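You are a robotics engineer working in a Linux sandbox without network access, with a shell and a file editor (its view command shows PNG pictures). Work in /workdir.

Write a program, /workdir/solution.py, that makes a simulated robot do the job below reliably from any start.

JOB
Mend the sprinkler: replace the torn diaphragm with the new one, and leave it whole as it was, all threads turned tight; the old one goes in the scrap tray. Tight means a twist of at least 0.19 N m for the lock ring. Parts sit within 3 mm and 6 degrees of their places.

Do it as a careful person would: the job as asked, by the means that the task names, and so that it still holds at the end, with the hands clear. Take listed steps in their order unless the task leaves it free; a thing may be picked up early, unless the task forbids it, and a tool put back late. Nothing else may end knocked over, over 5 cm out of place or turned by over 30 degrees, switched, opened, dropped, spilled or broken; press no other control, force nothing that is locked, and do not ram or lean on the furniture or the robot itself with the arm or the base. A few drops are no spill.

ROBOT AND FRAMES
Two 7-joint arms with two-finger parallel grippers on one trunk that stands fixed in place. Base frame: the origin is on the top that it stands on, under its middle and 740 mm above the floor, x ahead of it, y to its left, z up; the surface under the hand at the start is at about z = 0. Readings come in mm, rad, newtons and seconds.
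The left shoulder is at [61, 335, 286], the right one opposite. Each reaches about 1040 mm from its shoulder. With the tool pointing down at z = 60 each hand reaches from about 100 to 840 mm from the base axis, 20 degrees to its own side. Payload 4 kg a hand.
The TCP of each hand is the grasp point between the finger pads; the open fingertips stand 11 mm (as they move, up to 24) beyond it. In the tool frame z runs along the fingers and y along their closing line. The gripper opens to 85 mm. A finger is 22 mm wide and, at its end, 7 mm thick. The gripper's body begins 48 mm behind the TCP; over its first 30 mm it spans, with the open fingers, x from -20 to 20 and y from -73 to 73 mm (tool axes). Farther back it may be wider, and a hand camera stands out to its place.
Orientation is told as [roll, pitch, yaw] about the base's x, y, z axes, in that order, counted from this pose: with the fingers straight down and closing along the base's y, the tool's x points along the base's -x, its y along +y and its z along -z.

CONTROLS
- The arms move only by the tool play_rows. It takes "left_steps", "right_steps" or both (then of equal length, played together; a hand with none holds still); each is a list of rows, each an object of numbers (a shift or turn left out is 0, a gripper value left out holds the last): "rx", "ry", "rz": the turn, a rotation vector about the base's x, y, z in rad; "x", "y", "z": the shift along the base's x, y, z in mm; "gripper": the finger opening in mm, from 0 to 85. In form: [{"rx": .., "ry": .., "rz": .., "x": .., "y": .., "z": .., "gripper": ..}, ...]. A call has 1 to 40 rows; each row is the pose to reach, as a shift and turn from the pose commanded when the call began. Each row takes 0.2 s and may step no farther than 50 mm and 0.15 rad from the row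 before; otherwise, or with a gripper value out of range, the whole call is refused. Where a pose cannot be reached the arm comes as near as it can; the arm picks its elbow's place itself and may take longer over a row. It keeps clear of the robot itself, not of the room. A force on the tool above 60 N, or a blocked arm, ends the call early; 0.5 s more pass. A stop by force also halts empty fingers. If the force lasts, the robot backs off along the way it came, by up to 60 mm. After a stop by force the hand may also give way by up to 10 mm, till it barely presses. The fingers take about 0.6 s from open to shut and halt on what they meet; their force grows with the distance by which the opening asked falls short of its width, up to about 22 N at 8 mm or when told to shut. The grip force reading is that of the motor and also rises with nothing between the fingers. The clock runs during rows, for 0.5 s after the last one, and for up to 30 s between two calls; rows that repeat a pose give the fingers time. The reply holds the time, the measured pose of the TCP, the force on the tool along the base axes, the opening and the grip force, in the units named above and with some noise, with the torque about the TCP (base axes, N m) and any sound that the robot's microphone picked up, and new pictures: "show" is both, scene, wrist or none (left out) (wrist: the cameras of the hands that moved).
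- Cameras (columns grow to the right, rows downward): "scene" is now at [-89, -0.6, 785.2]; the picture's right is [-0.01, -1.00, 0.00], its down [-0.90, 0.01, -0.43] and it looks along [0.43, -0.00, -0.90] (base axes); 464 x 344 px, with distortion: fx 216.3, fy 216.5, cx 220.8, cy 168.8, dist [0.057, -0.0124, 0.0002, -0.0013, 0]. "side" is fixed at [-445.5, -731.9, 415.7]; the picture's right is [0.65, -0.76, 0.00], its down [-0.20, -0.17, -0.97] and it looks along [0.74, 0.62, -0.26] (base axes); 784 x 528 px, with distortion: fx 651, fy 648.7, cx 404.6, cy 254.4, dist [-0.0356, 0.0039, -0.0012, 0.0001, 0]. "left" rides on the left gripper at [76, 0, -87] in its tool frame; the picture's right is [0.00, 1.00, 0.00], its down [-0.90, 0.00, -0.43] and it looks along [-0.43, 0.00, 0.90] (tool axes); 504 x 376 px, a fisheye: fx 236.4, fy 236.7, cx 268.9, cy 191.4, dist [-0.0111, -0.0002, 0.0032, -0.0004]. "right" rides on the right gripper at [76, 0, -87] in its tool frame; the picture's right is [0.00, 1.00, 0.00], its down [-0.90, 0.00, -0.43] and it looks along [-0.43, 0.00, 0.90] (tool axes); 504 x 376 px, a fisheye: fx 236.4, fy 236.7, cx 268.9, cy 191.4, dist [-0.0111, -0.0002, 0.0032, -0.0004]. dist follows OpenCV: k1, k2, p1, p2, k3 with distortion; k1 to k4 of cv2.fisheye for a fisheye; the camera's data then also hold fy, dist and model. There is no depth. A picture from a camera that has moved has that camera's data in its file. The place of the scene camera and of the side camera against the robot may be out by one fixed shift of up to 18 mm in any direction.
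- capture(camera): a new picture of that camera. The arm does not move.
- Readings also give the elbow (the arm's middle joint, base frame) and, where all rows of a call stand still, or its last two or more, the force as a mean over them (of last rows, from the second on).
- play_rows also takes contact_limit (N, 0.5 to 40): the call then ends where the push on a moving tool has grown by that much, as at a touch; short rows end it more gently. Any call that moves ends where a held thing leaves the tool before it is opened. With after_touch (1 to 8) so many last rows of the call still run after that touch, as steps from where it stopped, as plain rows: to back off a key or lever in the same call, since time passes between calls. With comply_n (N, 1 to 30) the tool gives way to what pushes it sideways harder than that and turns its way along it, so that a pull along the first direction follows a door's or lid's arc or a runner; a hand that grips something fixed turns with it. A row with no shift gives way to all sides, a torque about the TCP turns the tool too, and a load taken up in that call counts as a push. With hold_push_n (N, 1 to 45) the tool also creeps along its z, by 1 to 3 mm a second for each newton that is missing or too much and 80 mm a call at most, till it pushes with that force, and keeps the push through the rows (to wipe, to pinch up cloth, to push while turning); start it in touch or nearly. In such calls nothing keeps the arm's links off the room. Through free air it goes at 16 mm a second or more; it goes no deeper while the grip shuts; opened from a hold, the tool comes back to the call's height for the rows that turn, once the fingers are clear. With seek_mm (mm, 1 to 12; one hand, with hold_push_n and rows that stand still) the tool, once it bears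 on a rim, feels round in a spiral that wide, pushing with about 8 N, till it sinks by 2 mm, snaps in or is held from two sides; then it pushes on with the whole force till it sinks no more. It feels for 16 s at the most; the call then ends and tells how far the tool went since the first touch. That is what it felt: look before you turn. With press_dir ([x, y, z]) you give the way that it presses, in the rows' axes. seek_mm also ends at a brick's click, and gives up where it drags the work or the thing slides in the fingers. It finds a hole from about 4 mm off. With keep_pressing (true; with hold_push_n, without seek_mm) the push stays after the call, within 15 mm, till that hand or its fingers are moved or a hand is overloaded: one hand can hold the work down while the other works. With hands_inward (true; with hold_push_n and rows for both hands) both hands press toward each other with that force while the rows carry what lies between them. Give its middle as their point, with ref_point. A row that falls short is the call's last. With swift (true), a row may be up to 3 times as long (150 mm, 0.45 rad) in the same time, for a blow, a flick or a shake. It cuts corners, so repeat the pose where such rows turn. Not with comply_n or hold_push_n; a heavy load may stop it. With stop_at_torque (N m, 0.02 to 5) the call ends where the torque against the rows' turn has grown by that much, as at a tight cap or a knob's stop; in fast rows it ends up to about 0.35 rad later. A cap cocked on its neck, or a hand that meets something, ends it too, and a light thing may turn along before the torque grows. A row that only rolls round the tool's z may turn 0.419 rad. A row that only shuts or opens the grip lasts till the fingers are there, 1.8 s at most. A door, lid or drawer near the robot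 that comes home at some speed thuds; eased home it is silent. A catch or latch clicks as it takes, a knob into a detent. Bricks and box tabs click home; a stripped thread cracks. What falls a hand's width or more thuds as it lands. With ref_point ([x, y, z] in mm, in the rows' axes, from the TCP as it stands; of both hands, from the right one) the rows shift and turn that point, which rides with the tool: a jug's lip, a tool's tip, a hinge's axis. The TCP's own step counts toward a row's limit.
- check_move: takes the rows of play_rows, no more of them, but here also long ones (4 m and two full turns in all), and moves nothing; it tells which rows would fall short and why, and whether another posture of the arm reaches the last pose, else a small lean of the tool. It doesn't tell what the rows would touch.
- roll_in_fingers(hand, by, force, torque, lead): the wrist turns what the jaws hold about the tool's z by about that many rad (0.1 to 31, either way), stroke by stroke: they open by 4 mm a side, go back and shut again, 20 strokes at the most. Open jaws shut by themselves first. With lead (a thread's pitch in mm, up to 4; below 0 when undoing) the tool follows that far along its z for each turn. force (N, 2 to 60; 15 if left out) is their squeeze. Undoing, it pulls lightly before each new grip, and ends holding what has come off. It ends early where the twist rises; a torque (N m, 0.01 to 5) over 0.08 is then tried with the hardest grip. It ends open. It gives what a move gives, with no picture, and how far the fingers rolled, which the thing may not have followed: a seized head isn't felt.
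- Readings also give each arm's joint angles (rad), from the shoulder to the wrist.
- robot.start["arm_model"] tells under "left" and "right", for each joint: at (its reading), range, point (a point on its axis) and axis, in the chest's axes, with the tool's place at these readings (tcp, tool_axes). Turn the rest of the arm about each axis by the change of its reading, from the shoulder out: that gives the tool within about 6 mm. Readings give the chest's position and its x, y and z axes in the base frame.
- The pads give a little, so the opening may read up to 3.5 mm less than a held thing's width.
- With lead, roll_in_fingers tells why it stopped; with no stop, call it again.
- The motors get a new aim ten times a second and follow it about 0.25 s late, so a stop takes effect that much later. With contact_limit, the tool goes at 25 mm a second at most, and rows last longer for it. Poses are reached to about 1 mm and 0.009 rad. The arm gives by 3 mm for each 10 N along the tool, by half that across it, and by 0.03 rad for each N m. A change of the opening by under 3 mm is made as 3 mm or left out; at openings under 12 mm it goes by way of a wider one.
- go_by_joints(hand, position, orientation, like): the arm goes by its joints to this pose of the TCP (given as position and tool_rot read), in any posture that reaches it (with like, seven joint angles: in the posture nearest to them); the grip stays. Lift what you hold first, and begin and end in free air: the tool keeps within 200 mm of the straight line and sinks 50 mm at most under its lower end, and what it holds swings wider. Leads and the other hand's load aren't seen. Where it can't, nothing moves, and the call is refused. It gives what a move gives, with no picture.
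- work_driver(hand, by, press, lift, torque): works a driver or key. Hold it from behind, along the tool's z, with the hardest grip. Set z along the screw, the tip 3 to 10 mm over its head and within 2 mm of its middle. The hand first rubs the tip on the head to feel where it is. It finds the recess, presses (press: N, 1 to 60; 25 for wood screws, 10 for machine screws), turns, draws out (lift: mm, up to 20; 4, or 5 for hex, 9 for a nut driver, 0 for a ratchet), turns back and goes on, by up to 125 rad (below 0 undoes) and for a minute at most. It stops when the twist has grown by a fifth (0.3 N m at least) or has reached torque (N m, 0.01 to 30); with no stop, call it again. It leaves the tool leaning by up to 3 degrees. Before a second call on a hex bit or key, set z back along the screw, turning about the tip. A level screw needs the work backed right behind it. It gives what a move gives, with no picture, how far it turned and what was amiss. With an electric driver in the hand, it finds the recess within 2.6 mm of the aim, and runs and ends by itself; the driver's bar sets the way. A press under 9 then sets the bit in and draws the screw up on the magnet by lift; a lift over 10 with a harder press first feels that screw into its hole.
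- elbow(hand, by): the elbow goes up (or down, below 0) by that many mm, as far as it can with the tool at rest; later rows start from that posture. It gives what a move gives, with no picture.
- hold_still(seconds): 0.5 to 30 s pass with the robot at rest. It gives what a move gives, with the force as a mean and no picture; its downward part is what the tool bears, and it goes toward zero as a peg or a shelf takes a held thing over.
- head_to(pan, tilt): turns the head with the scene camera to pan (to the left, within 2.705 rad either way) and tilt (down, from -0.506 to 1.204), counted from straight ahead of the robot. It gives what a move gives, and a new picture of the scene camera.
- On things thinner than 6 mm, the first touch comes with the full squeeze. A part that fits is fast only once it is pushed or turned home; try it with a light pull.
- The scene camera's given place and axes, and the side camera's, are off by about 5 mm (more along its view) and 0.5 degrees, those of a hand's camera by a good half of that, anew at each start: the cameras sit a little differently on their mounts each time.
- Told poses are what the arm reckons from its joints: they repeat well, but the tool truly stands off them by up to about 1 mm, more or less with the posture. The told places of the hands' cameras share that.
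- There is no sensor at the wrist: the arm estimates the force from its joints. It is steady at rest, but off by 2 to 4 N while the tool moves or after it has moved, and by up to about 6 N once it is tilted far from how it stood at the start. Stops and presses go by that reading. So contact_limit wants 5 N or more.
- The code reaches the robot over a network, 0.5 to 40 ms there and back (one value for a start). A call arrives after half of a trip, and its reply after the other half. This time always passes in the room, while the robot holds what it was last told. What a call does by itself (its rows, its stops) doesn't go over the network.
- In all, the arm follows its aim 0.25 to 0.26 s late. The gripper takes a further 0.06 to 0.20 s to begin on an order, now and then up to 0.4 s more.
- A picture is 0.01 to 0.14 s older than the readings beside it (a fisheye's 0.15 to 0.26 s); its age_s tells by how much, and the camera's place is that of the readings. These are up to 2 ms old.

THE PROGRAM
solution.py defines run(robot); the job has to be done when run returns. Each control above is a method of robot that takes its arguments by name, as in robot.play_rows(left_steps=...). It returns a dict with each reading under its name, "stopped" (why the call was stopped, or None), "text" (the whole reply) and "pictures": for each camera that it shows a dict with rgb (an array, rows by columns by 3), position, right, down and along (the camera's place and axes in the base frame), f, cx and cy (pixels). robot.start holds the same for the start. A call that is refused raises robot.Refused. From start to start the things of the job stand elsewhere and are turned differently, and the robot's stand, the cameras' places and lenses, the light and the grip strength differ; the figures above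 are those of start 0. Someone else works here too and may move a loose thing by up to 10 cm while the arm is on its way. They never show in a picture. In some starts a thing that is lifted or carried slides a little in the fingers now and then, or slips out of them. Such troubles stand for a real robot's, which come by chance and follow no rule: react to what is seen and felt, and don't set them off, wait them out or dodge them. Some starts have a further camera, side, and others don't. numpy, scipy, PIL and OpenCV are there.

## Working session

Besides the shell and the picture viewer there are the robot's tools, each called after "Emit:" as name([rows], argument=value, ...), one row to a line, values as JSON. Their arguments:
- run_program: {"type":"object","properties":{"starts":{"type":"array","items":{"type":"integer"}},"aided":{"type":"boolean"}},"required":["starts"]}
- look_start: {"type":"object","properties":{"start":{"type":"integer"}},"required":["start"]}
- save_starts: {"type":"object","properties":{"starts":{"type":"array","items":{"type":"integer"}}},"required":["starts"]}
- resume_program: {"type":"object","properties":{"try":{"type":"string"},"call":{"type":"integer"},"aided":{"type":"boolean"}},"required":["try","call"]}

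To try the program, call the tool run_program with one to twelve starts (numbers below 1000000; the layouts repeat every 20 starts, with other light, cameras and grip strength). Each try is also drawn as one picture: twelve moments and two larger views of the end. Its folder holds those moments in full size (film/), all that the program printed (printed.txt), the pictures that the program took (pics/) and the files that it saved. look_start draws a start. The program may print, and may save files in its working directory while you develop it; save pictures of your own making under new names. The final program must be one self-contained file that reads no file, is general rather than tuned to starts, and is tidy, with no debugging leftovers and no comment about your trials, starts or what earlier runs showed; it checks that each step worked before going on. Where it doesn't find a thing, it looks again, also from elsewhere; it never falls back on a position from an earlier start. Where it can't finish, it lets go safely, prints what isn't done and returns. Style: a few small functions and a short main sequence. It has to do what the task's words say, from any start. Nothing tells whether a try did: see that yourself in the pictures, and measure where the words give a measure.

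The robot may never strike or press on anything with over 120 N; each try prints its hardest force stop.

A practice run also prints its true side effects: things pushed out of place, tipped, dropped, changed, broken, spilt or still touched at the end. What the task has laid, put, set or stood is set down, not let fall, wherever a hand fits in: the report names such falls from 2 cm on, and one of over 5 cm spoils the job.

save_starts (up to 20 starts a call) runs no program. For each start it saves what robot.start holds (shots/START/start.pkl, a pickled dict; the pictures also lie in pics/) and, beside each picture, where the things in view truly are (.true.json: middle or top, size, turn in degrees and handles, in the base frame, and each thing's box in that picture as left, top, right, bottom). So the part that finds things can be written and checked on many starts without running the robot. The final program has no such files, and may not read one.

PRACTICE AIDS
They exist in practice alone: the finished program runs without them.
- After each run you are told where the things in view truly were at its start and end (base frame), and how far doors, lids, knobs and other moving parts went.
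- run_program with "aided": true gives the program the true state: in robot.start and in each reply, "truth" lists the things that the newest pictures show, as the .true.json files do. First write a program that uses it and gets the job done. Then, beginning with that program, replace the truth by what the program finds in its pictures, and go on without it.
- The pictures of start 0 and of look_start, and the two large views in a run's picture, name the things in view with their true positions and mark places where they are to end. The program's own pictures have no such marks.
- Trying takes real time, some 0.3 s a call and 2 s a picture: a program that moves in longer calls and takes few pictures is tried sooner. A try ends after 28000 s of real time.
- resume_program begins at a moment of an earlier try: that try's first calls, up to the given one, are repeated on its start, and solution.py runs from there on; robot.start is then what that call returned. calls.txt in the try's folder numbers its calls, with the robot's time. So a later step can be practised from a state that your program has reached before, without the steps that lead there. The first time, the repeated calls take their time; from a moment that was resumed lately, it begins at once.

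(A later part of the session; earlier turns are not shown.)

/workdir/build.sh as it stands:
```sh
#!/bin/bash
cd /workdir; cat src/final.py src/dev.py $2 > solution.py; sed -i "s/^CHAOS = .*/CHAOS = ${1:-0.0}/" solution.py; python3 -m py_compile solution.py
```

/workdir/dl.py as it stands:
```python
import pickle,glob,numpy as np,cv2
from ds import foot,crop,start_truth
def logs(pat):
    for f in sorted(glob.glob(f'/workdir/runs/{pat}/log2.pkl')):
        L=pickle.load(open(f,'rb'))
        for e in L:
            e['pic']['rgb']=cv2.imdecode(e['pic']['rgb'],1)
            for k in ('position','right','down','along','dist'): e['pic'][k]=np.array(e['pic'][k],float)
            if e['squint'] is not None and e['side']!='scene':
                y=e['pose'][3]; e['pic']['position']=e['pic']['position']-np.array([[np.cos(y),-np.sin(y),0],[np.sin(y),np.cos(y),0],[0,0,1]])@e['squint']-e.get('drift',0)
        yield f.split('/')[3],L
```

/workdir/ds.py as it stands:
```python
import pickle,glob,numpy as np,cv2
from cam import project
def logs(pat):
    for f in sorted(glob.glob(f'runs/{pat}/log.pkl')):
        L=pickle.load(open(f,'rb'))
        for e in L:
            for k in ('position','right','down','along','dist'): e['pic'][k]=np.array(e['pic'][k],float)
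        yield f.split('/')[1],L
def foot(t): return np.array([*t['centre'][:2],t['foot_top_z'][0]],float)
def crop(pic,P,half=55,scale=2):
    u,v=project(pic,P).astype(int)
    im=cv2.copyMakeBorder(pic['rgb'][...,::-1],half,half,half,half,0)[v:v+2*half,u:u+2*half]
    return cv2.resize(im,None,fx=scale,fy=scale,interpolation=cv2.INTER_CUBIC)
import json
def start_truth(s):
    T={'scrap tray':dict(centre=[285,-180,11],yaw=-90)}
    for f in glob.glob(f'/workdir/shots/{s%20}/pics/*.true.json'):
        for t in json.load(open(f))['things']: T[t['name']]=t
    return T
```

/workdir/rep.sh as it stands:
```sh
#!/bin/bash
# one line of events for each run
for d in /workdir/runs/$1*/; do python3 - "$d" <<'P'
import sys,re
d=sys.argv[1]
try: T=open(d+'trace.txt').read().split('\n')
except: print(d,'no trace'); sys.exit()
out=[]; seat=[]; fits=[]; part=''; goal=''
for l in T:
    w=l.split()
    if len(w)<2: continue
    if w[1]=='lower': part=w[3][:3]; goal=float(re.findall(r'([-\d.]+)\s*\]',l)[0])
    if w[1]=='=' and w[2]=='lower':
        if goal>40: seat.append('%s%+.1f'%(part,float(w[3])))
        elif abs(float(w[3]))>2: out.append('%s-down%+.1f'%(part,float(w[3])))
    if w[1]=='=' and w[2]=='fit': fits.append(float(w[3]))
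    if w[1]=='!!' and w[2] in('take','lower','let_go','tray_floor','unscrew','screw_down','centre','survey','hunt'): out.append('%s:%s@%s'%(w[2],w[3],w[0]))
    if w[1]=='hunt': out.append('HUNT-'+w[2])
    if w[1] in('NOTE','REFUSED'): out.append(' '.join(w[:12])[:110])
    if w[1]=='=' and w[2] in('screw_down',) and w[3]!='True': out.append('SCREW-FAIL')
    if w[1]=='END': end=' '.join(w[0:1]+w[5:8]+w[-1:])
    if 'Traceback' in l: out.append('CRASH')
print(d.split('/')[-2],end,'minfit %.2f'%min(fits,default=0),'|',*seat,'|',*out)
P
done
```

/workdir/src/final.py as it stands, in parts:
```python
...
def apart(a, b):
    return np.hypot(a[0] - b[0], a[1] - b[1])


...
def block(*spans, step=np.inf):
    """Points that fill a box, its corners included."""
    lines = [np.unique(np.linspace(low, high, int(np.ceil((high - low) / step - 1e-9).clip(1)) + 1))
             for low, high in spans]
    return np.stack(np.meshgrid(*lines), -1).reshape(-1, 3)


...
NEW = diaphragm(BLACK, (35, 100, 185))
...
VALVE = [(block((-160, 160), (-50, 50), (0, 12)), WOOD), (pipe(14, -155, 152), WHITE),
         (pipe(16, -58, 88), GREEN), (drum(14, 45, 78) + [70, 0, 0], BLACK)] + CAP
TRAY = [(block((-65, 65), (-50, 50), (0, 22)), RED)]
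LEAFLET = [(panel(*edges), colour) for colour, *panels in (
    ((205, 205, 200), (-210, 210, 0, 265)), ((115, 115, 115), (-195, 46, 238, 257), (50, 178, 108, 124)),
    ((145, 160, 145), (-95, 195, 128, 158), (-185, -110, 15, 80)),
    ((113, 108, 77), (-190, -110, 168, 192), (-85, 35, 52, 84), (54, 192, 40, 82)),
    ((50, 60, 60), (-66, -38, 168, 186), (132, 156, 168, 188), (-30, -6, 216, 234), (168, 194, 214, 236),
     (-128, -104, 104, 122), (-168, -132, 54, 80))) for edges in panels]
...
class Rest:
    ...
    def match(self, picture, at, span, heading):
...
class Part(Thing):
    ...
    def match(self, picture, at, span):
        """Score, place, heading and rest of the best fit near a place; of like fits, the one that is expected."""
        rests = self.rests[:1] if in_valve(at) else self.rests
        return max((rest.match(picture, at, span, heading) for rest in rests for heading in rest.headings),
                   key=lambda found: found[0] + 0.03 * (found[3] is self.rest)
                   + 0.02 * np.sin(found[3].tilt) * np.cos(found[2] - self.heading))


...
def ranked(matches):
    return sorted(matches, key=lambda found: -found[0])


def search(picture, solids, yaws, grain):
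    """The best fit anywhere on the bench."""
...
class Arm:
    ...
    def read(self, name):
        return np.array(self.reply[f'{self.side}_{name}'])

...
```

```bash
cd /workdir; grep -v '^ *[0-9.]* *\. #' runs/029_start47/trace.txt | awk '/DROP new/{f=1} f' | grep -E "PIC|best|fit|!!|DROP|hunt|Blocked" | sed -E 's/(rin|bon|spr|torn|tra)\[[^]]*\](\/[0-9]+)?//g' | cut -c1-170 | head -40
```

```text
 277.7     DROP new diaphragm
 280.8   !! lower Lost 
 280.8   hunt  new diaphragm
 286.7     PIC 13 #177 left dia[93, 4, -1]/20     
 286.7     = best (0.61,[95.39  9.4   0.  ],0.00,tilt0) (0.56,[97.31  1.15  0.  ],2.36,tilt135)
 296.2     PIC 14 #183 left dia[93, 4, -1]/20     
 296.2     = best (0.61,[96.01  8.5   0.  ],0.00,tilt0) (0.32,[131.66 -43.69  12.  ],0.00,tilt135)
 305.6     PIC 15 #189 left dia[93, 4, -1]/20    
 305.6     = best (0.30,[ 151.94 -106.52    0.  ],4.97,tilt135) (0.27,[ 220.22 -110.55    4.  ],4.97,tilt135)
 312.8     PIC 16 #195 left dia[93, 4, -1]/20    
 312.8     = best (0.30,[224.81 -68.61   0.  ],6.02,tilt135) (0.26,[223.87 -45.21   0.  ],0.00,tilt135)
 321.4     PIC 17 #201 left dia[93, 4, -1]/20    
 321.4     = best (0.31,[ 96.08 -83.86   0.  ],2.88,tilt135) (0.21,[ 23.52 -59.03   0.  ],5.24,tilt135)
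 329.1     PIC 18 #207 left dia[93, 4, -1]/20     
 329.1     = best (0.27,[225.43 -67.87   0.  ],0.26,tilt135) (0.27,[ 145.07 -102.77    0.  ],4.45,tilt135)
 352.9     PIC 19 #218 right dia[93, 4, -1]/20     
 352.9     = best (0.55,[94.19  1.01  0.  ],0.00,tilt0) (0.28,[95.76 29.61  0.  ],5.50,tilt135)
 360.1     PIC 20 #224 right dia[93, 4, -1]/20     
 360.1     = best (0.59,[97.32  0.97  0.  ],0.00,tilt0) (0.30,[130.32 135.92  12.  ],2.36,tilt135)
 369.5     PIC 21 #230 right dia[93, 4, -1]/20     
 369.5     = best (0.25,[188.47 139.57  12.  ],0.52,tilt135) (0.24,[226.96 204.45   0.  ],0.52,tilt135)
 377.4     PIC 22 #236 right dia[93, 4, -1]/20     
 377.4     = best (0.36,[221.32 -70.88   0.  ],0.00,tilt135) (0.34,[221.41 -55.95   0.  ],0.00,tilt135)
 402.7     PIC 23 #247 left dia[93, 4, -1]/20     
 402.7     = best (0.26,[ 271.54 -199.78    4.  ],5.76,tilt135) (0.20,[ 273.43 -203.38    4.  ],4.97,tilt135)
 410.4     PIC 24 #253 left dia[93, 4, -1]/20     
 410.4     = best (0.28,[ 391.79 -165.68    0.  ],4.71,tilt135) (0.27,[ 272.06 -199.12    4.  ],1.31,tilt135)
 419.2     PIC 25 #259 left dia[93, 4, -1]/20     
 419.2     = best (0.34,[221.5   64.17   0.  ],0.00,tilt135) (0.33,[221.42 118.74   0.  ],0.00,tilt135)
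 441.5     PIC 26 #270 right dia[93, 4, -1]/20     
 441.5     = best (0.24,[224.91 213.82   0.  ],6.02,tilt135) (0.23,[205.11 240.68   0.  ],5.24,tilt135)
 452.4     PIC 27 #276 right dia[93, 4, -1]/20     
 452.4     = best (0.31,[ 275.41 -198.19    4.  ],0.79,tilt135) (0.23,[ 276.62 -201.7     4.  ],5.50,tilt135)
 470.8     PIC 28 #284 right dia[93, 4, -1]/20     
 470.8     = best (0.19,[358.06  29.85   0.  ],6.02,tilt135) (0.15,[373.09 122.43   0.  ],0.00,tilt135)
 497.6     PIC 29 #295 left dia[93, 4, -1]/20     
 497.6     = best (0.10,[ 194.14 -392.21    0.  ],0.52,tilt135) (0.09,[ 158.05 -433.67    0.  ],0.00,tilt135)
 508.5     PIC 30 #301 left dia[93, 4, -1]/20     
 508.5     = best (0.32,[220.97 162.86   0.  ],0.00,tilt135) (0.31,[221.23 208.94   0.  ],0.00,tilt135)
 518.7     PIC 31 #307 left dia[93, 4, -1]/20     
```

```bash
cd /workdir; ./build.sh 0.08; grep -n "sure" t10.py t18.py | head; timeout 500 python3 t10.py 0 1 2>&1 | tail -5
```

```text
    ~~~~~^^^^^^
  File "<string>", line 815, in bring
  File "<string>", line 781, in lay_aside
  File "<string>", line 774, in let_go
TypeError: <lambda>() takes 3 positional arguments but 4 were given
```

```bash
cd /workdir; grep -n "lambda" t10.py t18.py | cut -c1-200; sed -i 's/sight *= *lambda arm,/sight=lambda bench,arm,/; s/sight *= *lambda a,/sight=lambda b_,a,/' t10.py; timeout 500 python3 t10.py 0 1 2>&1 | tail -5
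```

```text
t10.py:14:Arm.move=mv; Arm.go_by_joints=lambda s,p: fake_follow(s,p)
t10.py:16:Arm.grip=gr; Arm.clasp=lambda s,w=None: gr(s,w or s.read('width'))
t10.py:17:sight=lambda arm,part,pose: part.at
t10.py:18:tray_floor=lambda b,arm,part: b.tray.at+[0,0,4]
t10.py:42:        b.arms.sort(key=lambda arm: [not arm.reaches(thing.at) for thing in b.placed() if thing is not b.leaflet])
t18.py:23:q=lambda x: np.percentile(x,[0,20,50,100])
0 left [-1.5  1.5] l:loc[420, -160] via[ 360. -160.    1.] via[ 360. -160.    1.] l:bon[40, -120] l:spr[200, -220] via[ 360.  -160.     1.7] via[ 360. -160.    1.] 5s
1 left [-1.5  1.5] l:loc[400, 120] l:bon[400, 240] l:spr[420, 40] 2s
```

Emit:
run_program(starts=[50,54,55,59,62,63,66,71], aided=true)

```text
start 50: the program ran to its end; ended at 524 s after 287 calls; force stops 0; side effects: none; picture: runs/030_start50/film.png
truly, at the start (base frame, mm): diaphragm middle [200.0, -131.0, 11.0], turned -171.0 degrees; valve bonnet middle [260.0, 70.0, 80.0], turned -90.0 degrees; lock ring middle [260.0, 70.0, 60.0], turned -90.0 degrees; valve scrap top [385.0, -130.0, 4.0], turned -90.0 degrees; leaflet middle [574.0, 204.0, 133.0], turned -87.0 degrees; scrap tray middle [385.0, -130.0, 11.0], turned -90.0 degrees
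truly, at the end (base frame, mm): diaphragm middle [200.0, -131.0, 11.0], turned -171.0 degrees; valve spring middle [261.0, 70.0, 81.0], turned -90.0 degrees; valve bonnet middle [337.0, 123.0, 19.0], turned -127.0 degrees; lock ring middle [406.0, 56.0, 10.0], turned -147.0 degrees; torn diaphragm middle [261.0, 70.0, 69.0], turned -90.0 degrees; valve scrap top [385.0, -130.0, 4.0], turned -90.0 degrees
Stopped: it found no way there; nothing moved. Not done: lay the bonnet aside; lay the spring aside; put the torn diaphragm in the tray; fit the new diaphragm; fit the spring; fit the bonnet; screw the lock ring tight

start 54: the program ran to its end; ended at 917 s after 498 calls; force stops 0; side effects: none; picture: runs/030_start54/film.png
truly, at the start (base frame, mm): diaphragm middle [402.0, 147.0, 11.0], turned 45.0 degrees; valve bonnet middle [260.0, 120.0, 80.0], turned -90.0 degrees; lock ring middle [260.0, 120.0, 60.0], turned -90.0 degrees; valve scrap top [385.0, -80.0, 4.0], turned -90.0 degrees; leaflet middle [597.0, 97.0, 133.0], turned -85.0 degrees; scrap tray middle [385.0, -80.0, 11.0], turned -90.0 degrees
truly, at the end (base frame, mm): diaphragm middle [402.0, 147.0, 11.0], turned 45.0 degrees; valve bonnet middle [345.0, 105.0, 19.0], turned -161.0 degrees; lock ring middle [381.0, 57.0, 10.0], turned -131.0 degrees; torn diaphragm middle [260.0, 120.0, 69.0], turned -90.0 degrees; valve scrap top [385.0, -80.0, 4.0], turned -90.0 degrees; long divider middle [331.0, -810.0, 24.0], turned -90.0 degrees; long divider middle [298.0, -810.0, 24.0], turned -90.0 degrees; short divider middle [265.0, -810.0, 24.0], turned -90.0 degrees; short divider middle [232.0, -810.0, 24.0], turned -90.0 degrees; slotted block middle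 [265.0, -810.0, 9.0], turned -90.0 degrees; name plate middle [199.0, -810.0, 25.0], turned -90.0 degrees
Stopped: the bonnet is nowhere to be seen and reached. Not done: lay the bonnet aside; lay the spring aside; put the torn diaphragm in the tray; fit the new diaphragm; fit the spring; fit the bonnet; screw the lock ring tight

start 55: the program ran to its end; ended at 842 s after 497 calls; force stops 0; side effects: none; picture: runs/030_start55/film.png
truly, at the start (base frame, mm): diaphragm middle [158.0, -123.0, 11.0], turned 76.0 degrees; valve bonnet middle [260.0, 120.0, 80.0], turned -90.0 degrees; lock ring middle [260.0, 120.0, 60.0], turned -90.0 degrees; valve scrap top [385.0, -80.0, 4.0], turned -90.0 degrees; scrap tray middle [385.0, -80.0, 11.0], turned -90.0 degrees; leaflet middle [538.0, 216.0, 133.0], turned -87.0 degrees
truly, at the end (base frame, mm): diaphragm middle [260.0, 120.0, 69.0], turned -166.0 degrees; valve spring middle [150.0, 52.0, 8.0], turned 163.0 degrees; valve bonnet middle [260.0, 120.0, 80.0], turned -177.0 degrees; lock ring middle [260.0, 120.0, 60.0], turned 172.0 degrees; torn diaphragm middle [384.0, -80.0, 15.0], turned -69.0 degrees; valve scrap top [385.0, -80.0, 4.0], turned -90.0 degrees; long divider middle [331.0, -810.0, 24.0], turned -90.0 degrees; long divider middle [298.0, -810.0, 24.0], turned -90.0 degrees; short divider middle [265.0, -810.0, 24.0], turned -90.0 degrees; short divider middle [232.0, -810.0, 24.0], turned -90.0 degrees; slotted block middle [265.0, -810.0, 9.0], turned -90.0 degrees; name plate middle [199.0, -810.0, 25.0], turned -90.0 degrees

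start 59: the program ran to its end; ended at 496 s after 295 calls; force stops 0; side effects: none; picture: runs/030_start59/film.png
truly, at the start (base frame, mm): diaphragm middle [134.0, -149.0, 11.0], turned -151.0 degrees; valve bonnet middle [210.0, 70.0, 80.0], turned -90.0 degrees; lock ring middle [210.0, 70.0, 60.0], turned -90.0 degrees; valve scrap top [335.0, -130.0, 4.0], turned -90.0 degrees; leaflet middle [441.0, 188.0, 133.0], turned -73.0 degrees; scrap tray middle [335.0, -130.0, 11.0], turned -90.0 degrees
truly, at the end (base frame, mm): diaphragm middle [210.0, 71.0, 69.0], turned -53.0 degrees; valve bonnet middle [210.0, 70.0, 80.0], turned -91.0 degrees; lock ring middle [210.0, 70.0, 60.0], turned 41.0 degrees; torn diaphragm middle [335.0, -130.0, 15.0], turned -55.0 degrees; valve scrap top [335.0, -130.0, 4.0], turned -90.0 degrees

start 62: the program ran to its end; ended at 1574 s after 701 calls; force stops 0; side effects: valve torn was dropped, not set down; picture: runs/030_start62/film.png
truly, at the start (base frame, mm): diaphragm middle [45.0, -194.0, 11.0], turned -76.0 degrees; valve bonnet middle [160.0, 20.0, 80.0], turned -90.0 degrees; lock ring middle [160.0, 20.0, 60.0], turned -90.0 degrees; valve scrap top [285.0, -180.0, 4.0], turned -90.0 degrees; leaflet middle [453.0, 60.0, 133.0], turned -90.0 degrees; scrap tray middle [285.0, -180.0, 11.0], turned -90.0 degrees
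truly, at the end (base frame, mm): diaphragm middle [45.0, -194.0, 11.0], turned -76.0 degrees; valve bonnet middle [300.0, -61.0, 19.0], turned -59.0 degrees; lock ring middle [279.0, 20.0, 10.0], turned -146.0 degrees; torn diaphragm middle [235.0, -76.0, 10.0], turned -121.0 degrees; valve scrap top [285.0, -182.0, 4.0], turned -90.0 degrees
Stopped: the torn diaphragm is nowhere to be seen and reached. Not done: put the torn diaphragm in the tray; fit the new diaphragm; fit the spring; fit the bonnet; screw the lock ring tight

start 63: the program ran to its end; ended at 53 s after 22 calls; force stops 0; side effects: none; picture: runs/030_start63/film.png
truly, at the start (base frame, mm): diaphragm middle [230.0, 127.0, 11.0], turned 146.0 degrees; valve bonnet middle [420.0, 40.0, 80.0], turned 180.0 degrees; lock ring middle [420.0, 40.0, 60.0], turned 180.0 degrees; valve scrap top [220.0, -85.0, 4.0], turned 180.0 degrees; leaflet middle [538.0, -237.0, 133.0], turned 172.0 degrees; scrap tray middle [220.0, -85.0, 11.0], turned 180.0 degrees
truly, at the end (base frame, mm): diaphragm middle [230.0, 127.0, 11.0], turned 146.0 degrees; valve bonnet middle [420.0, 40.0, 80.0], turned 180.0 degrees; lock ring middle [420.0, 40.0, 60.0], turned 180.0 degrees; valve scrap top [220.0, -85.0, 4.0], turned 180.0 degrees
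Stopped: not seen: leaflet. Not done: find the things; unscrew the lock ring; lay the lock ring aside; lay the bonnet aside; lay the spring aside; put the torn diaphragm in the tray; fit the new diaphragm; fit the spring; fit the bonnet; screw the lock ring tight

start 66: the program ran to its end; ended at 818 s after 445 calls; force stops 0; side effects: none; picture: runs/030_start66/film.png
truly, at the start (base frame, mm): diaphragm middle [155.0, -85.0, 11.0], turned -78.0 degrees; valve bonnet middle [160.0, 120.0, 80.0], turned -90.0 degrees; lock ring middle [160.0, 120.0, 60.0], turned -90.0 degrees; valve scrap top [285.0, -80.0, 4.0], turned -90.0 degrees; leaflet middle [445.0, 257.0, 133.0], turned -94.0 degrees; scrap tray middle [285.0, -80.0, 11.0], turned -90.0 degrees
truly, at the end (base frame, mm): diaphragm middle [155.0, -85.0, 11.0], turned -78.0 degrees; valve bonnet middle [106.0, 591.0, -31.0], turned 95.0 degrees; lock ring middle [312.0, 172.0, 10.0], turned -93.0 degrees; torn diaphragm middle [160.0, 120.0, 69.0], turned -90.0 degrees; valve scrap top [258.0, -147.0, 4.0], turned -131.0 degrees; long divider middle [231.0, -810.0, 24.0], turned -90.0 degrees
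Stopped: the bonnet is nowhere to be seen and reached. Not done: lay the bonnet aside; lay the spring aside; put the torn diaphragm in the tray; fit the new diaphragm; fit the spring; fit the bonnet; screw the lock ring tight

start 71: the program ran to its end; ended at 2318 s after 1294 calls; force stops 0; side effects: none; picture: runs/030_start71/film.png
truly, at the start (base frame, mm): diaphragm middle [94.0, -198.0, 11.0], turned 63.0 degrees; valve bonnet middle [160.0, 120.0, 80.0], turned -90.0 degrees; lock ring middle [160.0, 120.0, 60.0], turned -90.0 degrees; valve scrap top [251.0, -104.0, 4.0], turned 81.0 degrees; leaflet middle [481.0, 172.0, 133.0], turned -81.0 degrees; scrap tray middle [251.0, -104.0, 11.0], turned 81.0 degrees
truly, at the end (base frame, mm): diaphragm middle [160.0, 120.0, 69.0], turned -2.0 degrees; valve bonnet middle [339.0, 222.0, -22.0], turned -16.0 degrees; lock ring middle [295.0, 188.0, 10.0], turned -137.0 degrees; torn diaphragm middle [252.0, -103.0, 15.0], turned -97.0 degrees; valve scrap top [251.0, -104.0, 4.0], turned 81.0 degrees; long divider middle [231.0, -810.0, 24.0], turned -90.0 degrees
Stopped: the spring is nowhere to be seen and reached. Not done: fit the spring; fit the bonnet; screw the lock ring tight
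```

```bash
cd /workdir; ./rep.sh 030 | cut -c1-330; for s in 50 54 55; do echo == $s; python3 tr.py 030_start$s | awk '/DROP|left the tool/{f=1} f' | cut -c1-170 | head -32; done
```

```text
030_start50 523.8 [259.52 70.32 0. left minfit 0.41 | | lower:Lost@197.4 HUNT-bonnet 523.8 REFUSED go_by_joints it found no way there; nothing moved hunt:Refused@523.8
030_start54 917.1 [259.74 120.47 0. left minfit 0.24 | | lower:Lost@200.7 HUNT-bonnet hunt:Unfinished@905.6
030_start55 841.7 [260.2 120.18 0. left minfit 0.24 | new+0.1 spr-2.7 bon-0.3 loc-6.7 | lower:Lost@201.6 HUNT-bonnet lower:Blocked@535.0 bon-down+12.2 lower:Lost@596.4 HUNT-bonnet take:Lost@694.4 HUNT-lock
030_start59 496.3 [210.24 69.91 0. left minfit 0.54 | new-0.3 spr-2.0 bon-0.3 loc-0.1 |
030_start62 1574.1 [160.45 20.02 0. left minfit 0.17 | | 250.5 NOTE play_rows ['heard: thud'] tray_floor:Lost@251.8 HUNT-torn take:Lost@540.9 HUNT-torn hunt:Unfinished@1554.3
030_start63 52.7 [409.84 34.86 0. left minfit 0.00 | | survey:Unfinished@52.7
030_start66 817.9 [160.01 119.86 0. right minfit 0.05 | | lower:Lost@204.0 HUNT-bonnet hunt:Unfinished@804.2
030_start71 2318.5 [160.32 120.04 0. right minfit 0.23 | new-0.5 | lower:Lost@199.4 HUNT-bonnet lower:Lost@486.3 HUNT-spring take:Lost@567.0 HUNT-torn 783.7 NOTE play_rows ['heard: thud'] lower:Lost@784.8 HUNT-new spr-down+17.8 take:Lost@880.5 HUNT-spring take:Lost@979.6 HUNT-spring take:Lost@1133.6 HUNT-spring take:Lost@1406.0 
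== 50
194.8 DROP bonnet
197.4 !! lower Lost
  398.4 = fit 0.46 [326.29 123.71 0.] rest 1 heading 224 P25 #221 bon[337, 123, -11]/100
  413.9 = fit 0.43 [338.28 121.43 0.] rest 1 heading 330 P26 #230 bon[337, 123, -11]/100
  428.7 = fit 0.45 [326.42 123.21 0.] rest 1 heading 224 P27 #239 bon[337, 123, -11]/100
  443.8 = fit 0.41 [338.5 122.07 0.] rest 1 heading 330 P28 #248 bon[337, 123, -11]/100
  458.5 = fit 0.47 [326.21 123.19 0.] rest 1 heading 224 P29 #257 bon[337, 123, -11]/100
523.8 REFUSED go_by_joints it found no way there; nothing moved
  523.8 hunt 20 views 0.46 last ['0.36'] 0.36,[241.44 257.79 0.],1.57,tilt98)  P32 #282 bon[337, 123, -11]/100
523.8 !! bring Refused it found no way there; nothing moved
== 54
198.2 DROP bonnet
200.7 !! lower Lost
  424.6 = fit 0.28 [344.45 112.23 0.] rest 1 heading 0 P27 #234 bon[345, 105, -13]/99
  425.9 hunt 19 views 0.42 last ['0.30'] 0.30,[508.43 -89.05 0.],0.00,tilt98)  P27 #234 bon[345, 105, -13]/99
  491.6 = fit 0.30 [487.85 -94.74 0.] rest 1 heading 90 P30 #265 bon[345, 105, -13]/99
  516.5 = fit 0.24 [469.96 -13.94 0.] rest 1 heading 180 P32 #280 bon[345, 105, -13]/99
  532.9 = fit 0.26 [345. 200.69 0.] rest 1 heading 0 P33 #290 bon[345, 105, -13]/99
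  567.0 = fit 0.25 [239.53 306.8 0.] rest 1 heading 344 P35 #309 bon[345, 105, -13]/99
  591.6 = fit 0.29 [334. 262.26 0.] rest 1 heading 270 P36 #322 bon[345, 105, -13]/99
  617.2 = fit 0.24 [173.22 197.01 0.] rest 1 heading 180 P37 #336 bon[345, 105, -13]/99
  645.0 = fit 0.29 [281.3 -80.28 0.] rest 1 heading 270 P38 #350 bon[345, 105, -13]/99
  763.7 = fit 0.24 [540.45 349.33 0.] rest 1 heading 0 P47 #410 bon[345, 105, -13]/99
905.6 !! bring Unfinished the bonnet is nowhere to be seen and reached
== 55
199.0 DROP bonnet
201.6 !! lower Lost
  310.5 = fit 0.52 [419.83 236.1 0.] rest 1 heading 300 P17 #169 bon[421, 238, -14]/99
  310.5 hunt 9 views 0.56 last ['0.56'] 0.56,[421.74 235.04 0.],5.24,tilt98)  P17 #169 bon[421, 238, -14]/99
310.5 bring spring
339.8 = take (left,0.00)
  349.8 lower left [160. -20. 0.] 0.00 -> 0.00
  352.9 = fit 0.68 [163.33 -21.67 0.] P18 #193 spr[160, -20, 0]
352.9 bring torn diaphragm scrap tray
364.8 = take (left,0.00)
  378.8 lower left diaphragm [384.68 -79.48 4. ] -> -0.30
  382.0 = fit 0.80 [384.09 -78.97 4.] P20 #218 torn[384, -80, 4]
382.0 bring new diaphragm valve
  389.7 = fit 0.88 [158.45 -122.46 0.] P21 #225 dia[158, -123, 0]
402.2 = take (left,0.00)
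  412.4 lower left diaphragm [260.2 120.18 58. ] -> 0.10
  415.4 = fit 0.59 [259.38 120.62 58.] P22 #243 dia[260, 119, 58]
415.4 bring spring valve
  422.8 = fit 0.82 [159.74 -22.5 0.] P23 #250 spr[160, -20, 0]
435.4 = take (left,0.00)
  444.6 lower left [260.2 120.18 73. ] -> -2.70
  447.7 = fit 0.62 [260.44 118.99 73.] P24 #268 spr[260, 120, 73]
447.7 bring bonnet valve
  470.4 = fit 0.58 [420.08 236.31 0.] rest 1 heading 300 P25 #280 bon[421, 238, -14]/99
478.4 = take (right,-0.21)
  495.2 lower right [380. 200. 0.] -0.21 -> -0.46
  499.9 = fit 0.65 [376.97 208.37 0.] rest 1 heading 59 P26 #297 bon[375, 206, -10]/99
  526.8 = fit 0.60 [375.51 208.57 0.] rest 1 heading 59 P27 #311 bon[375, 206, -10]/99
535.0 = take (left,0.94)
535.0 !! lower Blocked no room for a hand at the bonnet
  553.0 lower left [140. -60. 0.] 0.94 -> 12.23
  557.0 = fit 0.36 [152.63 -74.05 0.] rest 1 heading 90 P28 #328 bon[153, -79, 0]
```

```bash
cd /workdir; cat runs/030_start63/trace.txt | cut -c1-150; ls runs/030_start63/pics
```

```text
  18.7 survey 
  20.9   PIC 0 #7 scene dia[230, 127, 0] bon[420, 40, 61] rin[420, 40, 50]
  20.9   = search (0.64,[409.84  34.86   0.  ],3.15)
  20.9   = search (0.75,[208.35 -91.38   0.  ],0.00)
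  20.9   = search (0.53,[ 523.54 -241.06    0.  ],3.02)
  20.9   = search (0.90,[216.8  120.78   0.  ],0.05)
  33.1   PIC 1 #10 scene dia[230, 127, 0] bon[420, 40, 61] rin[420, 40, 50]
  33.1   = search (0.53,[ 523.64 -241.8     0.  ],3.02)
  38.0   PIC 2 #13 scene dia[230, 127, 0] bon[420, 40, 61] rin[420, 40, 50]
  38.0   = search (0.55,[ 527.57 -241.22    0.  ],3.02)
  43.1   PIC 3 #16 scene dia[230, 127, 0] bon[420, 40, 61] rin[420, 40, 50]
  43.1   = search (0.50,[ 518.63 -240.57    0.  ],3.02)
  48.0   PIC 4 #19 scene dia[230, 127, 0] bon[420, 40, 61] rin[420, 40, 50]
  48.0   = search (0.53,[ 522.79 -243.07    0.  ],3.02)
  52.7   PIC 5 #22 scene dia[230, 127, 0] bon[420, 40, 61] rin[420, 40, 50]
  52.7   = search (0.52,[ 523.78 -240.31    0.  ],3.02)
  52.7 !! survey Unfinished not seen: leaflet
  52.7 leave 
  52.7 END cpu 22 valve [409.84  34.86   0.  ] squint [array([0., 0., 0.]), array([0., 0., 0.])] left
000_left.json
000_left.png
000_right.json
000_right.png
000_scene.json
000_scene.png
000_side.json
000_side.png
007_scene.json
007_scene.png
009_scene.json
009_scene.png
010_scene.json
010_scene.png
012_scene.json
012_scene.png
013_scene.json
013_scene.png
015_scene.json
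015_scene.png
016_scene.json
016_scene.png
018_scene.json
018_scene.png
019_scene.json
019_scene.png
021_scene.json
021_scene.png
022_scene.json
022_scene.png
024_scene.json
024_scene.png
```

```bash
cd /workdir; python3 - <<'E'
import cv2,numpy as np
a=cv2.imread('runs/030_start63/pics/009_scene.png'); b=cv2.imread('runs/030_start54/pics/009_scene.png')
print(a.shape,b.shape,a.mean((0,1)),b.mean((0,1)))
cv2.imwrite('v/a.png',np.hstack([cv2.resize(x,(696,516),interpolation=cv2.INTER_CUBIC) for x in (a,b)]))
E
grep -h "= search" runs/0[23]*/trace.txt | awk '{print $4}' | cut -c2-5 | paste - - - - | head -0; for d in runs/02[2-9]*/ runs/030*/; do echo -n "$(basename $d | cut -c10-) "; grep "= search" $d/trace.txt | head -4 | awk '{printf "%s ", substr($4,2,4)}'; echo; done | sort -n | uniq | column -c 200
```

```text
(344, 464, 3) (344, 464, 3) [126.10675621 142.86147379 153.96408881] [140.98241404 152.83592497 155.73396151]bash: column: command not found
```

View /workdir/v/a.png

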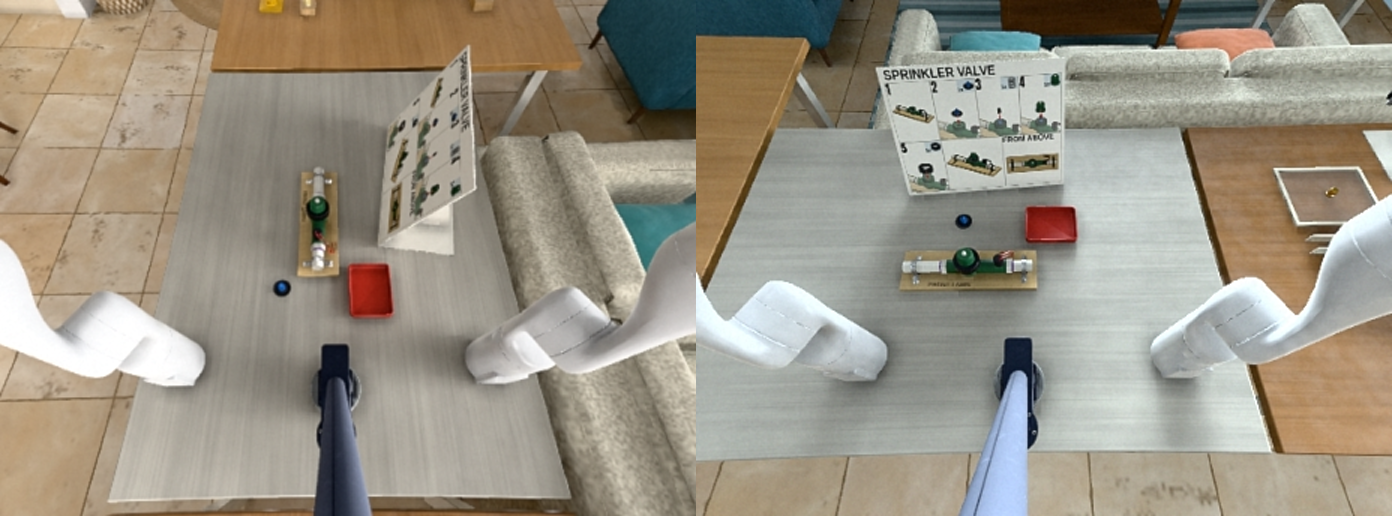

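```bash
cd /workdir; for d in runs/01[5-9]*/ runs/02[0-9]*/ runs/030*/; do [ -f $d/trace.txt ] || continue; echo -n "$(basename $d | cut -c10-):"; grep "= search" $d/trace.txt | head -4 | awk '{printf " %s", substr($4,3,3)}'; echo; done | sort -n -u | paste - - - - -; ls shots | tr '\n' ' '; ls *.py | tr '\n' ' '; cat ds.py
```

```text
0: .81 .71 .73 .93	1: .77 .75 .70 .93	2: .79 .75 .72 .91	4: .76 .70 .71 .80	7: .76 .65 .68 .91
9: .76 .70 .73 .91	12: .74 .60 .70 .71	16: .74 .77 .74 .94	18: .74 .73 .75 .95	20: .76 .75 .72 .93
23: .73 .77 .59 .88	30: .73 .73 .70 .85	34: .72 .67 .65 .85	35: .72 .62 .64 .91	38: .70 .75 .69 .92
39: .73 .69 .69 .90	41: .73 .64 .68 .89	47: .71 .60 .57 .91	50: .69 .66 .66 .87	54: .74 .69 .67 .88
55: .74 .75 .69 .90	59: .76 .77 .71 .92	62: .75 .74 .65 .90	63: .64 .75 .53 .90	66: .69 .73 .69 .91
71: .74 .69 .69 .91				
0 1 10 11 12 13 14 15 16 17 18 19 2 3 4 5 6 7 8 9 cam.py dl.py ds.py e1.py e10.py e11.py e12.py e2.py e3.py e4.py e5.py e6.py e7.py e8.py e9.py lib0.py montage.py solution.py t1.py t10.py t11.py t12.py t13.py t14.py t15.py t16.py t17.py t18.py t19.py t2.py t20.py t21.py t22.py t22b.py t23.py t24.py t25.py t26.py t27.py t3.py t4.py t5.py t6.py t7.py t8.py t9.py tr.py import pickle,glob,numpy as np,cv2
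from cam import project
def logs(pat):
    for f in sorted(glob.glob(f'runs/{pat}/log.pkl')):
        L=pickle.load(open(f,'rb'))
        for e in L:
            for k in ('position','right','down','along','dist'): e['pic'][k]=np.array(e['pic'][k],float)
        yield f.split('/')[1],L
def foot(t): return np.array([*t['centre'][:2],t['foot_top_z'][0]],float)
def crop(pic,P,half=55,scale=2):
    u,v=project(pic,P).astype(int)
    im=cv2.copyMakeBorder(pic['rgb'][...,::-1],half,half,half,half,0)[v:v+2*half,u:u+2*half]
    return cv2.resize(im,None,fx=scale,fy=scale,interpolation=cv2.INTER_CUBIC)
import json
def start_truth(s):
    T={'scrap tray':dict(centre=[285,-180,11],yaw=-90)}
    for f in glob.glob(f'/workdir/shots/{s%20}/pics/*.true.json'):
        for t in json.load(open(f))['things']: T[t['name']]=t
    return T
```

```bash
cd /workdir; python3 tr.py 030_start55 555 | cut -c1-170; for s in 62 66 71; do echo == $s; python3 tr.py 030_start$s | awk '/DROP|left the tool|thud/{f=1} f' | cut -c1-150 | head -14; done
```

```text
  557.0 = fit 0.36 [152.63 -74.05 0.] rest 1 heading 90 P28 #328 bon[153, -79, 0]
  568.1 = fit 0.86 [153.77 -78.32 0.] P29 #335 bon[153, -79, 0]
  575.3 = fit 0.86 [153.57 -79.38 0.] P30 #342 bon[153, -79, 0]
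587.9 = take (left,0.00)
594.0 DROP bonnet
596.4 !! lower Lost
  652.8 = fit 0.85 [147.59 51.96 0.] P33 #385 bon[148, 52, 0]
  652.8 hunt 2 views 0.80 last ['0.80'] 0.80,[149.73 50.9 0.],0.00,tilt0)  P33 #385 bon[148, 52, 0]
  658.4 = fit 0.86 [148.19 51.83 0.] P34 #392 bon[148, 52, 0]
669.9 = take (left,0.00)
  681.6 lower left [260.2 120.18 61. ] -> -0.30
  684.7 = fit 0.62 [259.84 119.86 61.] P35 #410 bon[260, 120, 61]
684.7 lock
684.7 bring lock ring valve
  694.4 = fit 0.24 [393.37 85.53 0.] rest 1 heading 330 P36 #417 rin[402, 74, 0]
694.4 !! take Lost
  716.6 = fit 0.66 [401.53 73.9 0.] P38 #430 rin[402, 74, 0]
  716.6 hunt 1 views 0.83 last ['0.83'] 0.83,[401.97 74.18 0.],0.00,tilt0)  P38 #430 rin[402, 74, 0]
  722.2 = fit 0.67 [401.47 73.81 0.] P39 #437 rin[402, 74, 0]
734.1 = take (left,0.00)
  745.7 lower left ring [260.2 120.18 58. ] -> -6.70
  748.8 = fit 0.80 [260.26 120.29 58.] P40 #455 rin[260, 120, 58]
748.8 screw_down
830.3 = screw_down True
  832.2 = fit 0.67 [260.13 120.27 0.] P41 #492 rin[260, 120, 50]
== 62
248.9 DROP torn diaphragm
250.5 NOTE play_rows ['heard: thud']
  500.8 = fit 0.30 [164.86 -216.57 0.] rest 2 heading 29 P24 #243 torn[235, -76, -19]/135
  501.9 hunt 14 views 0.45 last ['0.31'] 0.31,[-7.42 -171.11 0.],0.00,tilt135)  P24 #243 torn[235, -76, -19]/135
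  513.9 = fit 0.36 [233.02 -69.63 0.] rest 2 heading 330 P25 #252 torn[235, -76, -19]/135
  529.4 = fit 0.38 [235.3 -69.99 0.] rest 2 heading 165 P26 #260 torn[235, -76, -19]/135
  537.5 = fit 0.38 [235.52 -72.28 0.] rest 2 heading 150 P27 #267 torn[235, -76, -19]/135
540.9 !! take Lost
  776.7 = fit 0.30 [188.72 -236.59 0.] rest 1 heading 14 P42 #372 torn[235, -76, -19]/135
  776.7 hunt 14 views 0.47 last ['0.34'] 0.34,[404.65 -150.15 0.],4.71,tilt135)  P42 #372 torn[235, -76, -19]/135
  808.5 = fit 0.25 [240.66 41.79 0.] rest 2 heading 300 P44 #386 torn[235, -76, -19]/135
  882.0 = fit 0.26 [316.41 42.71 0.] rest 2 heading 239 P47 #417 torn[235, -76, -19]/135
  898.8 = fit 0.35 [226.79 -248.9 0.] rest 2 heading 29 P48 #426 torn[235, -76, -19]/135
  909.7 = fit 0.35 [227.14 -252.06 0.] rest 2 heading 59 P49 #434 torn[235, -76, -19]/135
== 66
201.4 DROP bonnet
204.0 !! lower Lost
  256.2 = fit 0.05 [294.6 114.29 0.] rest 2 heading 0 P13 #141 bon[398, -147, -36]/142
  257.5 hunt 5 views 0.59 last ['0.35'] 0.35,[231.04 113.64 0.],0.00,tilt98)  P13 #141 bon[398, -147, -36]/142
  375.1 = fit 0.06 [294.74 113.01 0.] rest 2 heading 0 P21 #203 bon[212, 235, -66]/124
  463.7 = fit 0.25 [245.37 216.61 0.] rest 1 heading 0 P26 #246 bon[201, 308, -66]/124
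  473.1 = fit 0.27 [245.09 254.94 0.] rest 1 heading 0 P27 #255 bon[200, 316, -66]/124
  502.4 = fit 0.26 [245.08 187.91 0.] rest 1 heading 0 P29 #272 bon[195, 340, -66]/124
  513.6 = fit 0.25 [200.2 313.52 0.] rest 1 heading 90 P30 #280 bon[193, 350, -66]/124
  645.2 = fit 0.14 [589.77 284.57 0.] rest 1 heading 224 P39 #344 bon[162, 456, -66]/124
  652.9 = fit 0.11 [581.97 174.72 0.] rest 1 heading 224 P40 #352 bon[160, 462, -66]/124
804.2 !! bring Unfinished the bonnet is nowhere to be seen and reached
== 71
197.1 DROP bonnet
199.4 !! lower Lost
  375.7 = fit 0.37 [184.25 -70.86 0.] rest 1 heading 165 P23 #210 bon[339, 222, -40]/180
  385.1 = fit 0.32 [184.82 -69.94 0.] rest 1 heading 165 P24 #218 bon[339, 222, -40]/180
  386.4 hunt 15 views 0.46 last ['0.46'] 0.46,[190.91 -63.27 0.],4.71,tilt98)  P24 #218 bon[339, 222, -40]/180
  434.8 = fit 0.23 [149.7 -71.73 0.] rest 1 heading 165 P28 #246 bon[339, 222, -40]/180
  461.1 = fit 0.43 [88.58 -13.91 0.] rest 1 heading 180 P29 #259 bon[339, 222, -40]/180
  468.0 = fit 0.43 [88.69 -12.86 0.] rest 1 heading 180 P30 #266 bon[339, 222, -40]/180
468.0 bring spring
482.3 = take (right,0.00)
483.1 DROP spring
486.3 !! lower Lost
  552.1 = fit 0.64 [362.47 178.99 0.] rest 1 heading 285 P36 #316 spr[362, 179, -3]/90
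  552.1 hunt 5 views 0.58 last ['0.58'] 0.58,[364.06 179.2 0.],4.97,tilt90)  P36 #316 spr[362, 179, -3]/90
```

```bash
cd /workdir; grep -l "left the tool" runs/0*/calls.txt 2>/dev/null | tr '\n' ' '; echo; for r in 022_start35 028_start34; do echo == $r; grep -n -B6 -A4 "STOP the held" runs/$r/trace.txt | cut -c1-170 | head -30; done; grep -h "STOP the held" runs/0*/trace.txt | wc -l; grep -l "STOP the held" runs/0*/trace.txt; head -5 runs/022_start35/calls.txt
```

```text
== 022_start35
125- 313.4       PIC 14 #192 left dia[221, -120, 0] spr[161, -20, 0] bon[380, 200, 0] rin[380, 100, 0] torn[384, -78, 4] tra[385, -80, 0]
126- 313.4       = fit 0.82 [ 221.62 -119.66    0.  ]
127- 313.4     = sight [ 221.62 -119.66    0.  ]
128- 316.3     . #194 [10]   [ 221.8 -119.1   29.1] yaw 0.562 w 36.4 F [ 0.4 -0.6  0.7] Tz -0.05
129- 325.6   = take (left,0.00)
130- 325.6   lower  left new diaphragm [259.9  120.03  58.  ]
131: 327.4     . #202   STOP the held thing left th [244.1  20.3 164.6] yaw 2.042 w 0.0 F [ 1.  -1.9 -0.8] Tz 0.0
132- 327.4   !! lower Lost 
133- 327.4   hunt  new diaphragm
134- 331.0     POSTURE 0.55 [ 1.15  0.31  0.15  2.   -0.06  0.83  0.07] [ 0.72  0.34 -0.4   1.99  0.17  0.84 -0.17] left
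135- 333.6     PIC 15 #208 left dia[159, -342, -19]/136 spr[161, -20, 0] bon[380, 200, 0] rin[380, 100, 0] torn[384, -78, 4] tra[385, -80, 0]
== 028_start34
70- 209.4   take  spring (left,right)
71- 217.4     . #115 [10]   [259.1 119.9 100.2] yaw 2.033 w 26.4 F [ 0.1 -0.4  0.3] Tz 0.19
72- 220.6   = take (left,0.00)
73- 220.6   lay_aside  left spring (left) 0.00
74- 220.6     lower  left spring [160. -20.   0.] 0.00
75- 223.3       NOTE play_rows ['heard: thud']
76: 223.3       . #120   STOP the held thing left th [159.4 -19.8 164.6] yaw 2.451 w 0.0 F [0.6 1.2 0.6] Tz 0.24
77- 224.4     !! lower Lost 
78- 224.4   !! lay_aside Lost 
79- 224.4   hunt  spring
80- 230.8     PIC 9 #127 left dia[402, 147, 0] spr[98, -29, -3]/90 bon[400, 240, 0] rin[380, 60, 0] torn[260, 120, 58] tra[385, -80, 0]
--
397-1854.5 take  torn diaphragm (left)
398-1862.0   . #933 [10]   [158.6 -12.5  26.4] yaw 2.440 w 68.0 F [-0.7  0.2  1.1] Tz 0.16
399-1866.0 = take (left,0.55)
400-1866.0 lay_aside  left torn diaphragm (left) 0.95
401-1866.0   lower  left torn diaphragm [ 220. -120.    0.] 0.95
402-1871.2     POSTURE 0.60 [ 1.74  0.55  0.23  1.67  0.28  0.98 -1.83] [ 1.34  0.58 -0.38  1.66  0.62  1.1  -2.12] left
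403:1875.7     . #942 [6]  STOP the held thing left th [ 192.4 -122.8   36.4] yaw -3.023 w 0.0 F [ 1.5 -0.5 -1.3] Tz 0.22
404-1877.0   !! lower Lost 
405-1877.0 !! lay_aside Lost 
406-1877.0 Traceback (most recent call last):
407-  File "solution.py", line 1016, in run
44
runs/022_start35/trace.txt
runs/024_start23/trace.txt
runs/024_start30/trace.txt
runs/026_start23/trace.txt
runs/026_start30/trace.txt
runs/026_start41/trace.txt
runs/026_start47/trace.txt
runs/028_start34/trace.txt
runs/029_start23/trace.txt
runs/029_start30/trace.txt
runs/029_start34/trace.txt
runs/029_start35/trace.txt
runs/029_start39/trace.txt
runs/029_start47/trace.txt
runs/030_start50/trace.txt
runs/030_start54/trace.txt
runs/030_start55/trace.txt
runs/030_start62/trace.txt
runs/030_start66/trace.txt
runs/030_start71/trace.txt
1 1.1 s play_rows
2 2.1 s play_rows
3 10.4 s go_by_joints
4 18.5 s go_by_joints
5 19.6 s head_to
```

```bash
cd /workdir; cat > t28.py <<'E'
# survey margins: true score against best false score
from dl import *
import sys
exec(open('src/final.py').read())
np.set_printoptions(precision=2,suppress=True,linewidth=220)
seen=set(); R=[]
for n,L in logs(sys.argv[1]):
    s=int(n.split('start')[1])
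    if s in seen: continue
    seen.add(s); T=start_truth(s); e=L[0]; row=[]
    if e['side']!='scene': continue
    vy=np.radians(T['lock ring']['yaw'])
    for nm,solids,yaws,grain in (('lock ring',VALVE,np.arange(0,6.2,0.26),5),('scrap tray',TRAY,np.arange(0,3.1,0.26),4),('leaflet',LEAFLET,vy+np.arange(-0.8,0.9,0.16),9),('diaphragm',NEW,[0.],2.5)):
        sc,at,yaw=search(e['pic'],solids,yaws,grain)
        rough=ranked(match(e['pic'],solids,a,85,grain,y) for a in block((20,660),(-400,400),(0,0),step=160) for y in yaws)
        fa=[r[0] for r in rough if apart(r[1],at)>60 or (nm=='lock ring' and np.cos(r[2]-yaw)<0.5)][0]
        row+=[sc,fa]
    R.append(row); print(s,np.array(row),flush=True)
R=np.array(R); print('min',R.min(0),'max',R.max(0))
E
timeout 560 python3 t28.py '0[23][079]_*' | tail -22
```

```text
1 [0.76 0.5  0.76 0.23 0.68 0.28 0.93 0.63]
4 [0.75 0.51 0.7  0.24 0.68 0.33 0.76 0.64]
23 [0.71 0.49 0.78 0.2  0.59 0.38 0.88 0.42]
34 [0.7  0.48 0.69 0.24 0.65 0.35 0.85 0.63]
41 [0.73 0.47 0.64 0.2  0.68 0.34 0.89 0.57]
47 [0.71 0.43 0.61 0.2  0.58 0.35 0.91 0.44]
30 [0.74 0.45 0.75 0.2  0.7  0.25 0.85 0.61]
35 [0.71 0.45 0.63 0.21 0.64 0.39 0.91 0.56]
39 [0.73 0.44 0.69 0.22 0.69 0.28 0.91 0.52]
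50 [0.69 0.42 0.66 0.21 0.66 0.36 0.87 0.6 ]
54 [0.74 0.51 0.69 0.23 0.67 0.38 0.88 0.65]
55 [0.74 0.49 0.75 0.24 0.69 0.29 0.9  0.55]
59 [0.76 0.47 0.77 0.25 0.71 0.26 0.92 0.54]
62 [0.75 0.53 0.74 0.19 0.65 0.29 0.9  0.5 ]
63 [0.64 0.45 0.75 0.25 0.53 0.37 0.9  0.42]
66 [0.69 0.43 0.73 0.24 0.69 0.32 0.91 0.49]
71 [0.74 0.49 0.69 0.22 0.69 0.35 0.91 0.56]
min [0.64 0.42 0.61 0.19 0.53 0.25 0.76 0.42] max [0.76 0.53 0.78 0.25 0.71 0.39 0.93 0.65]
```

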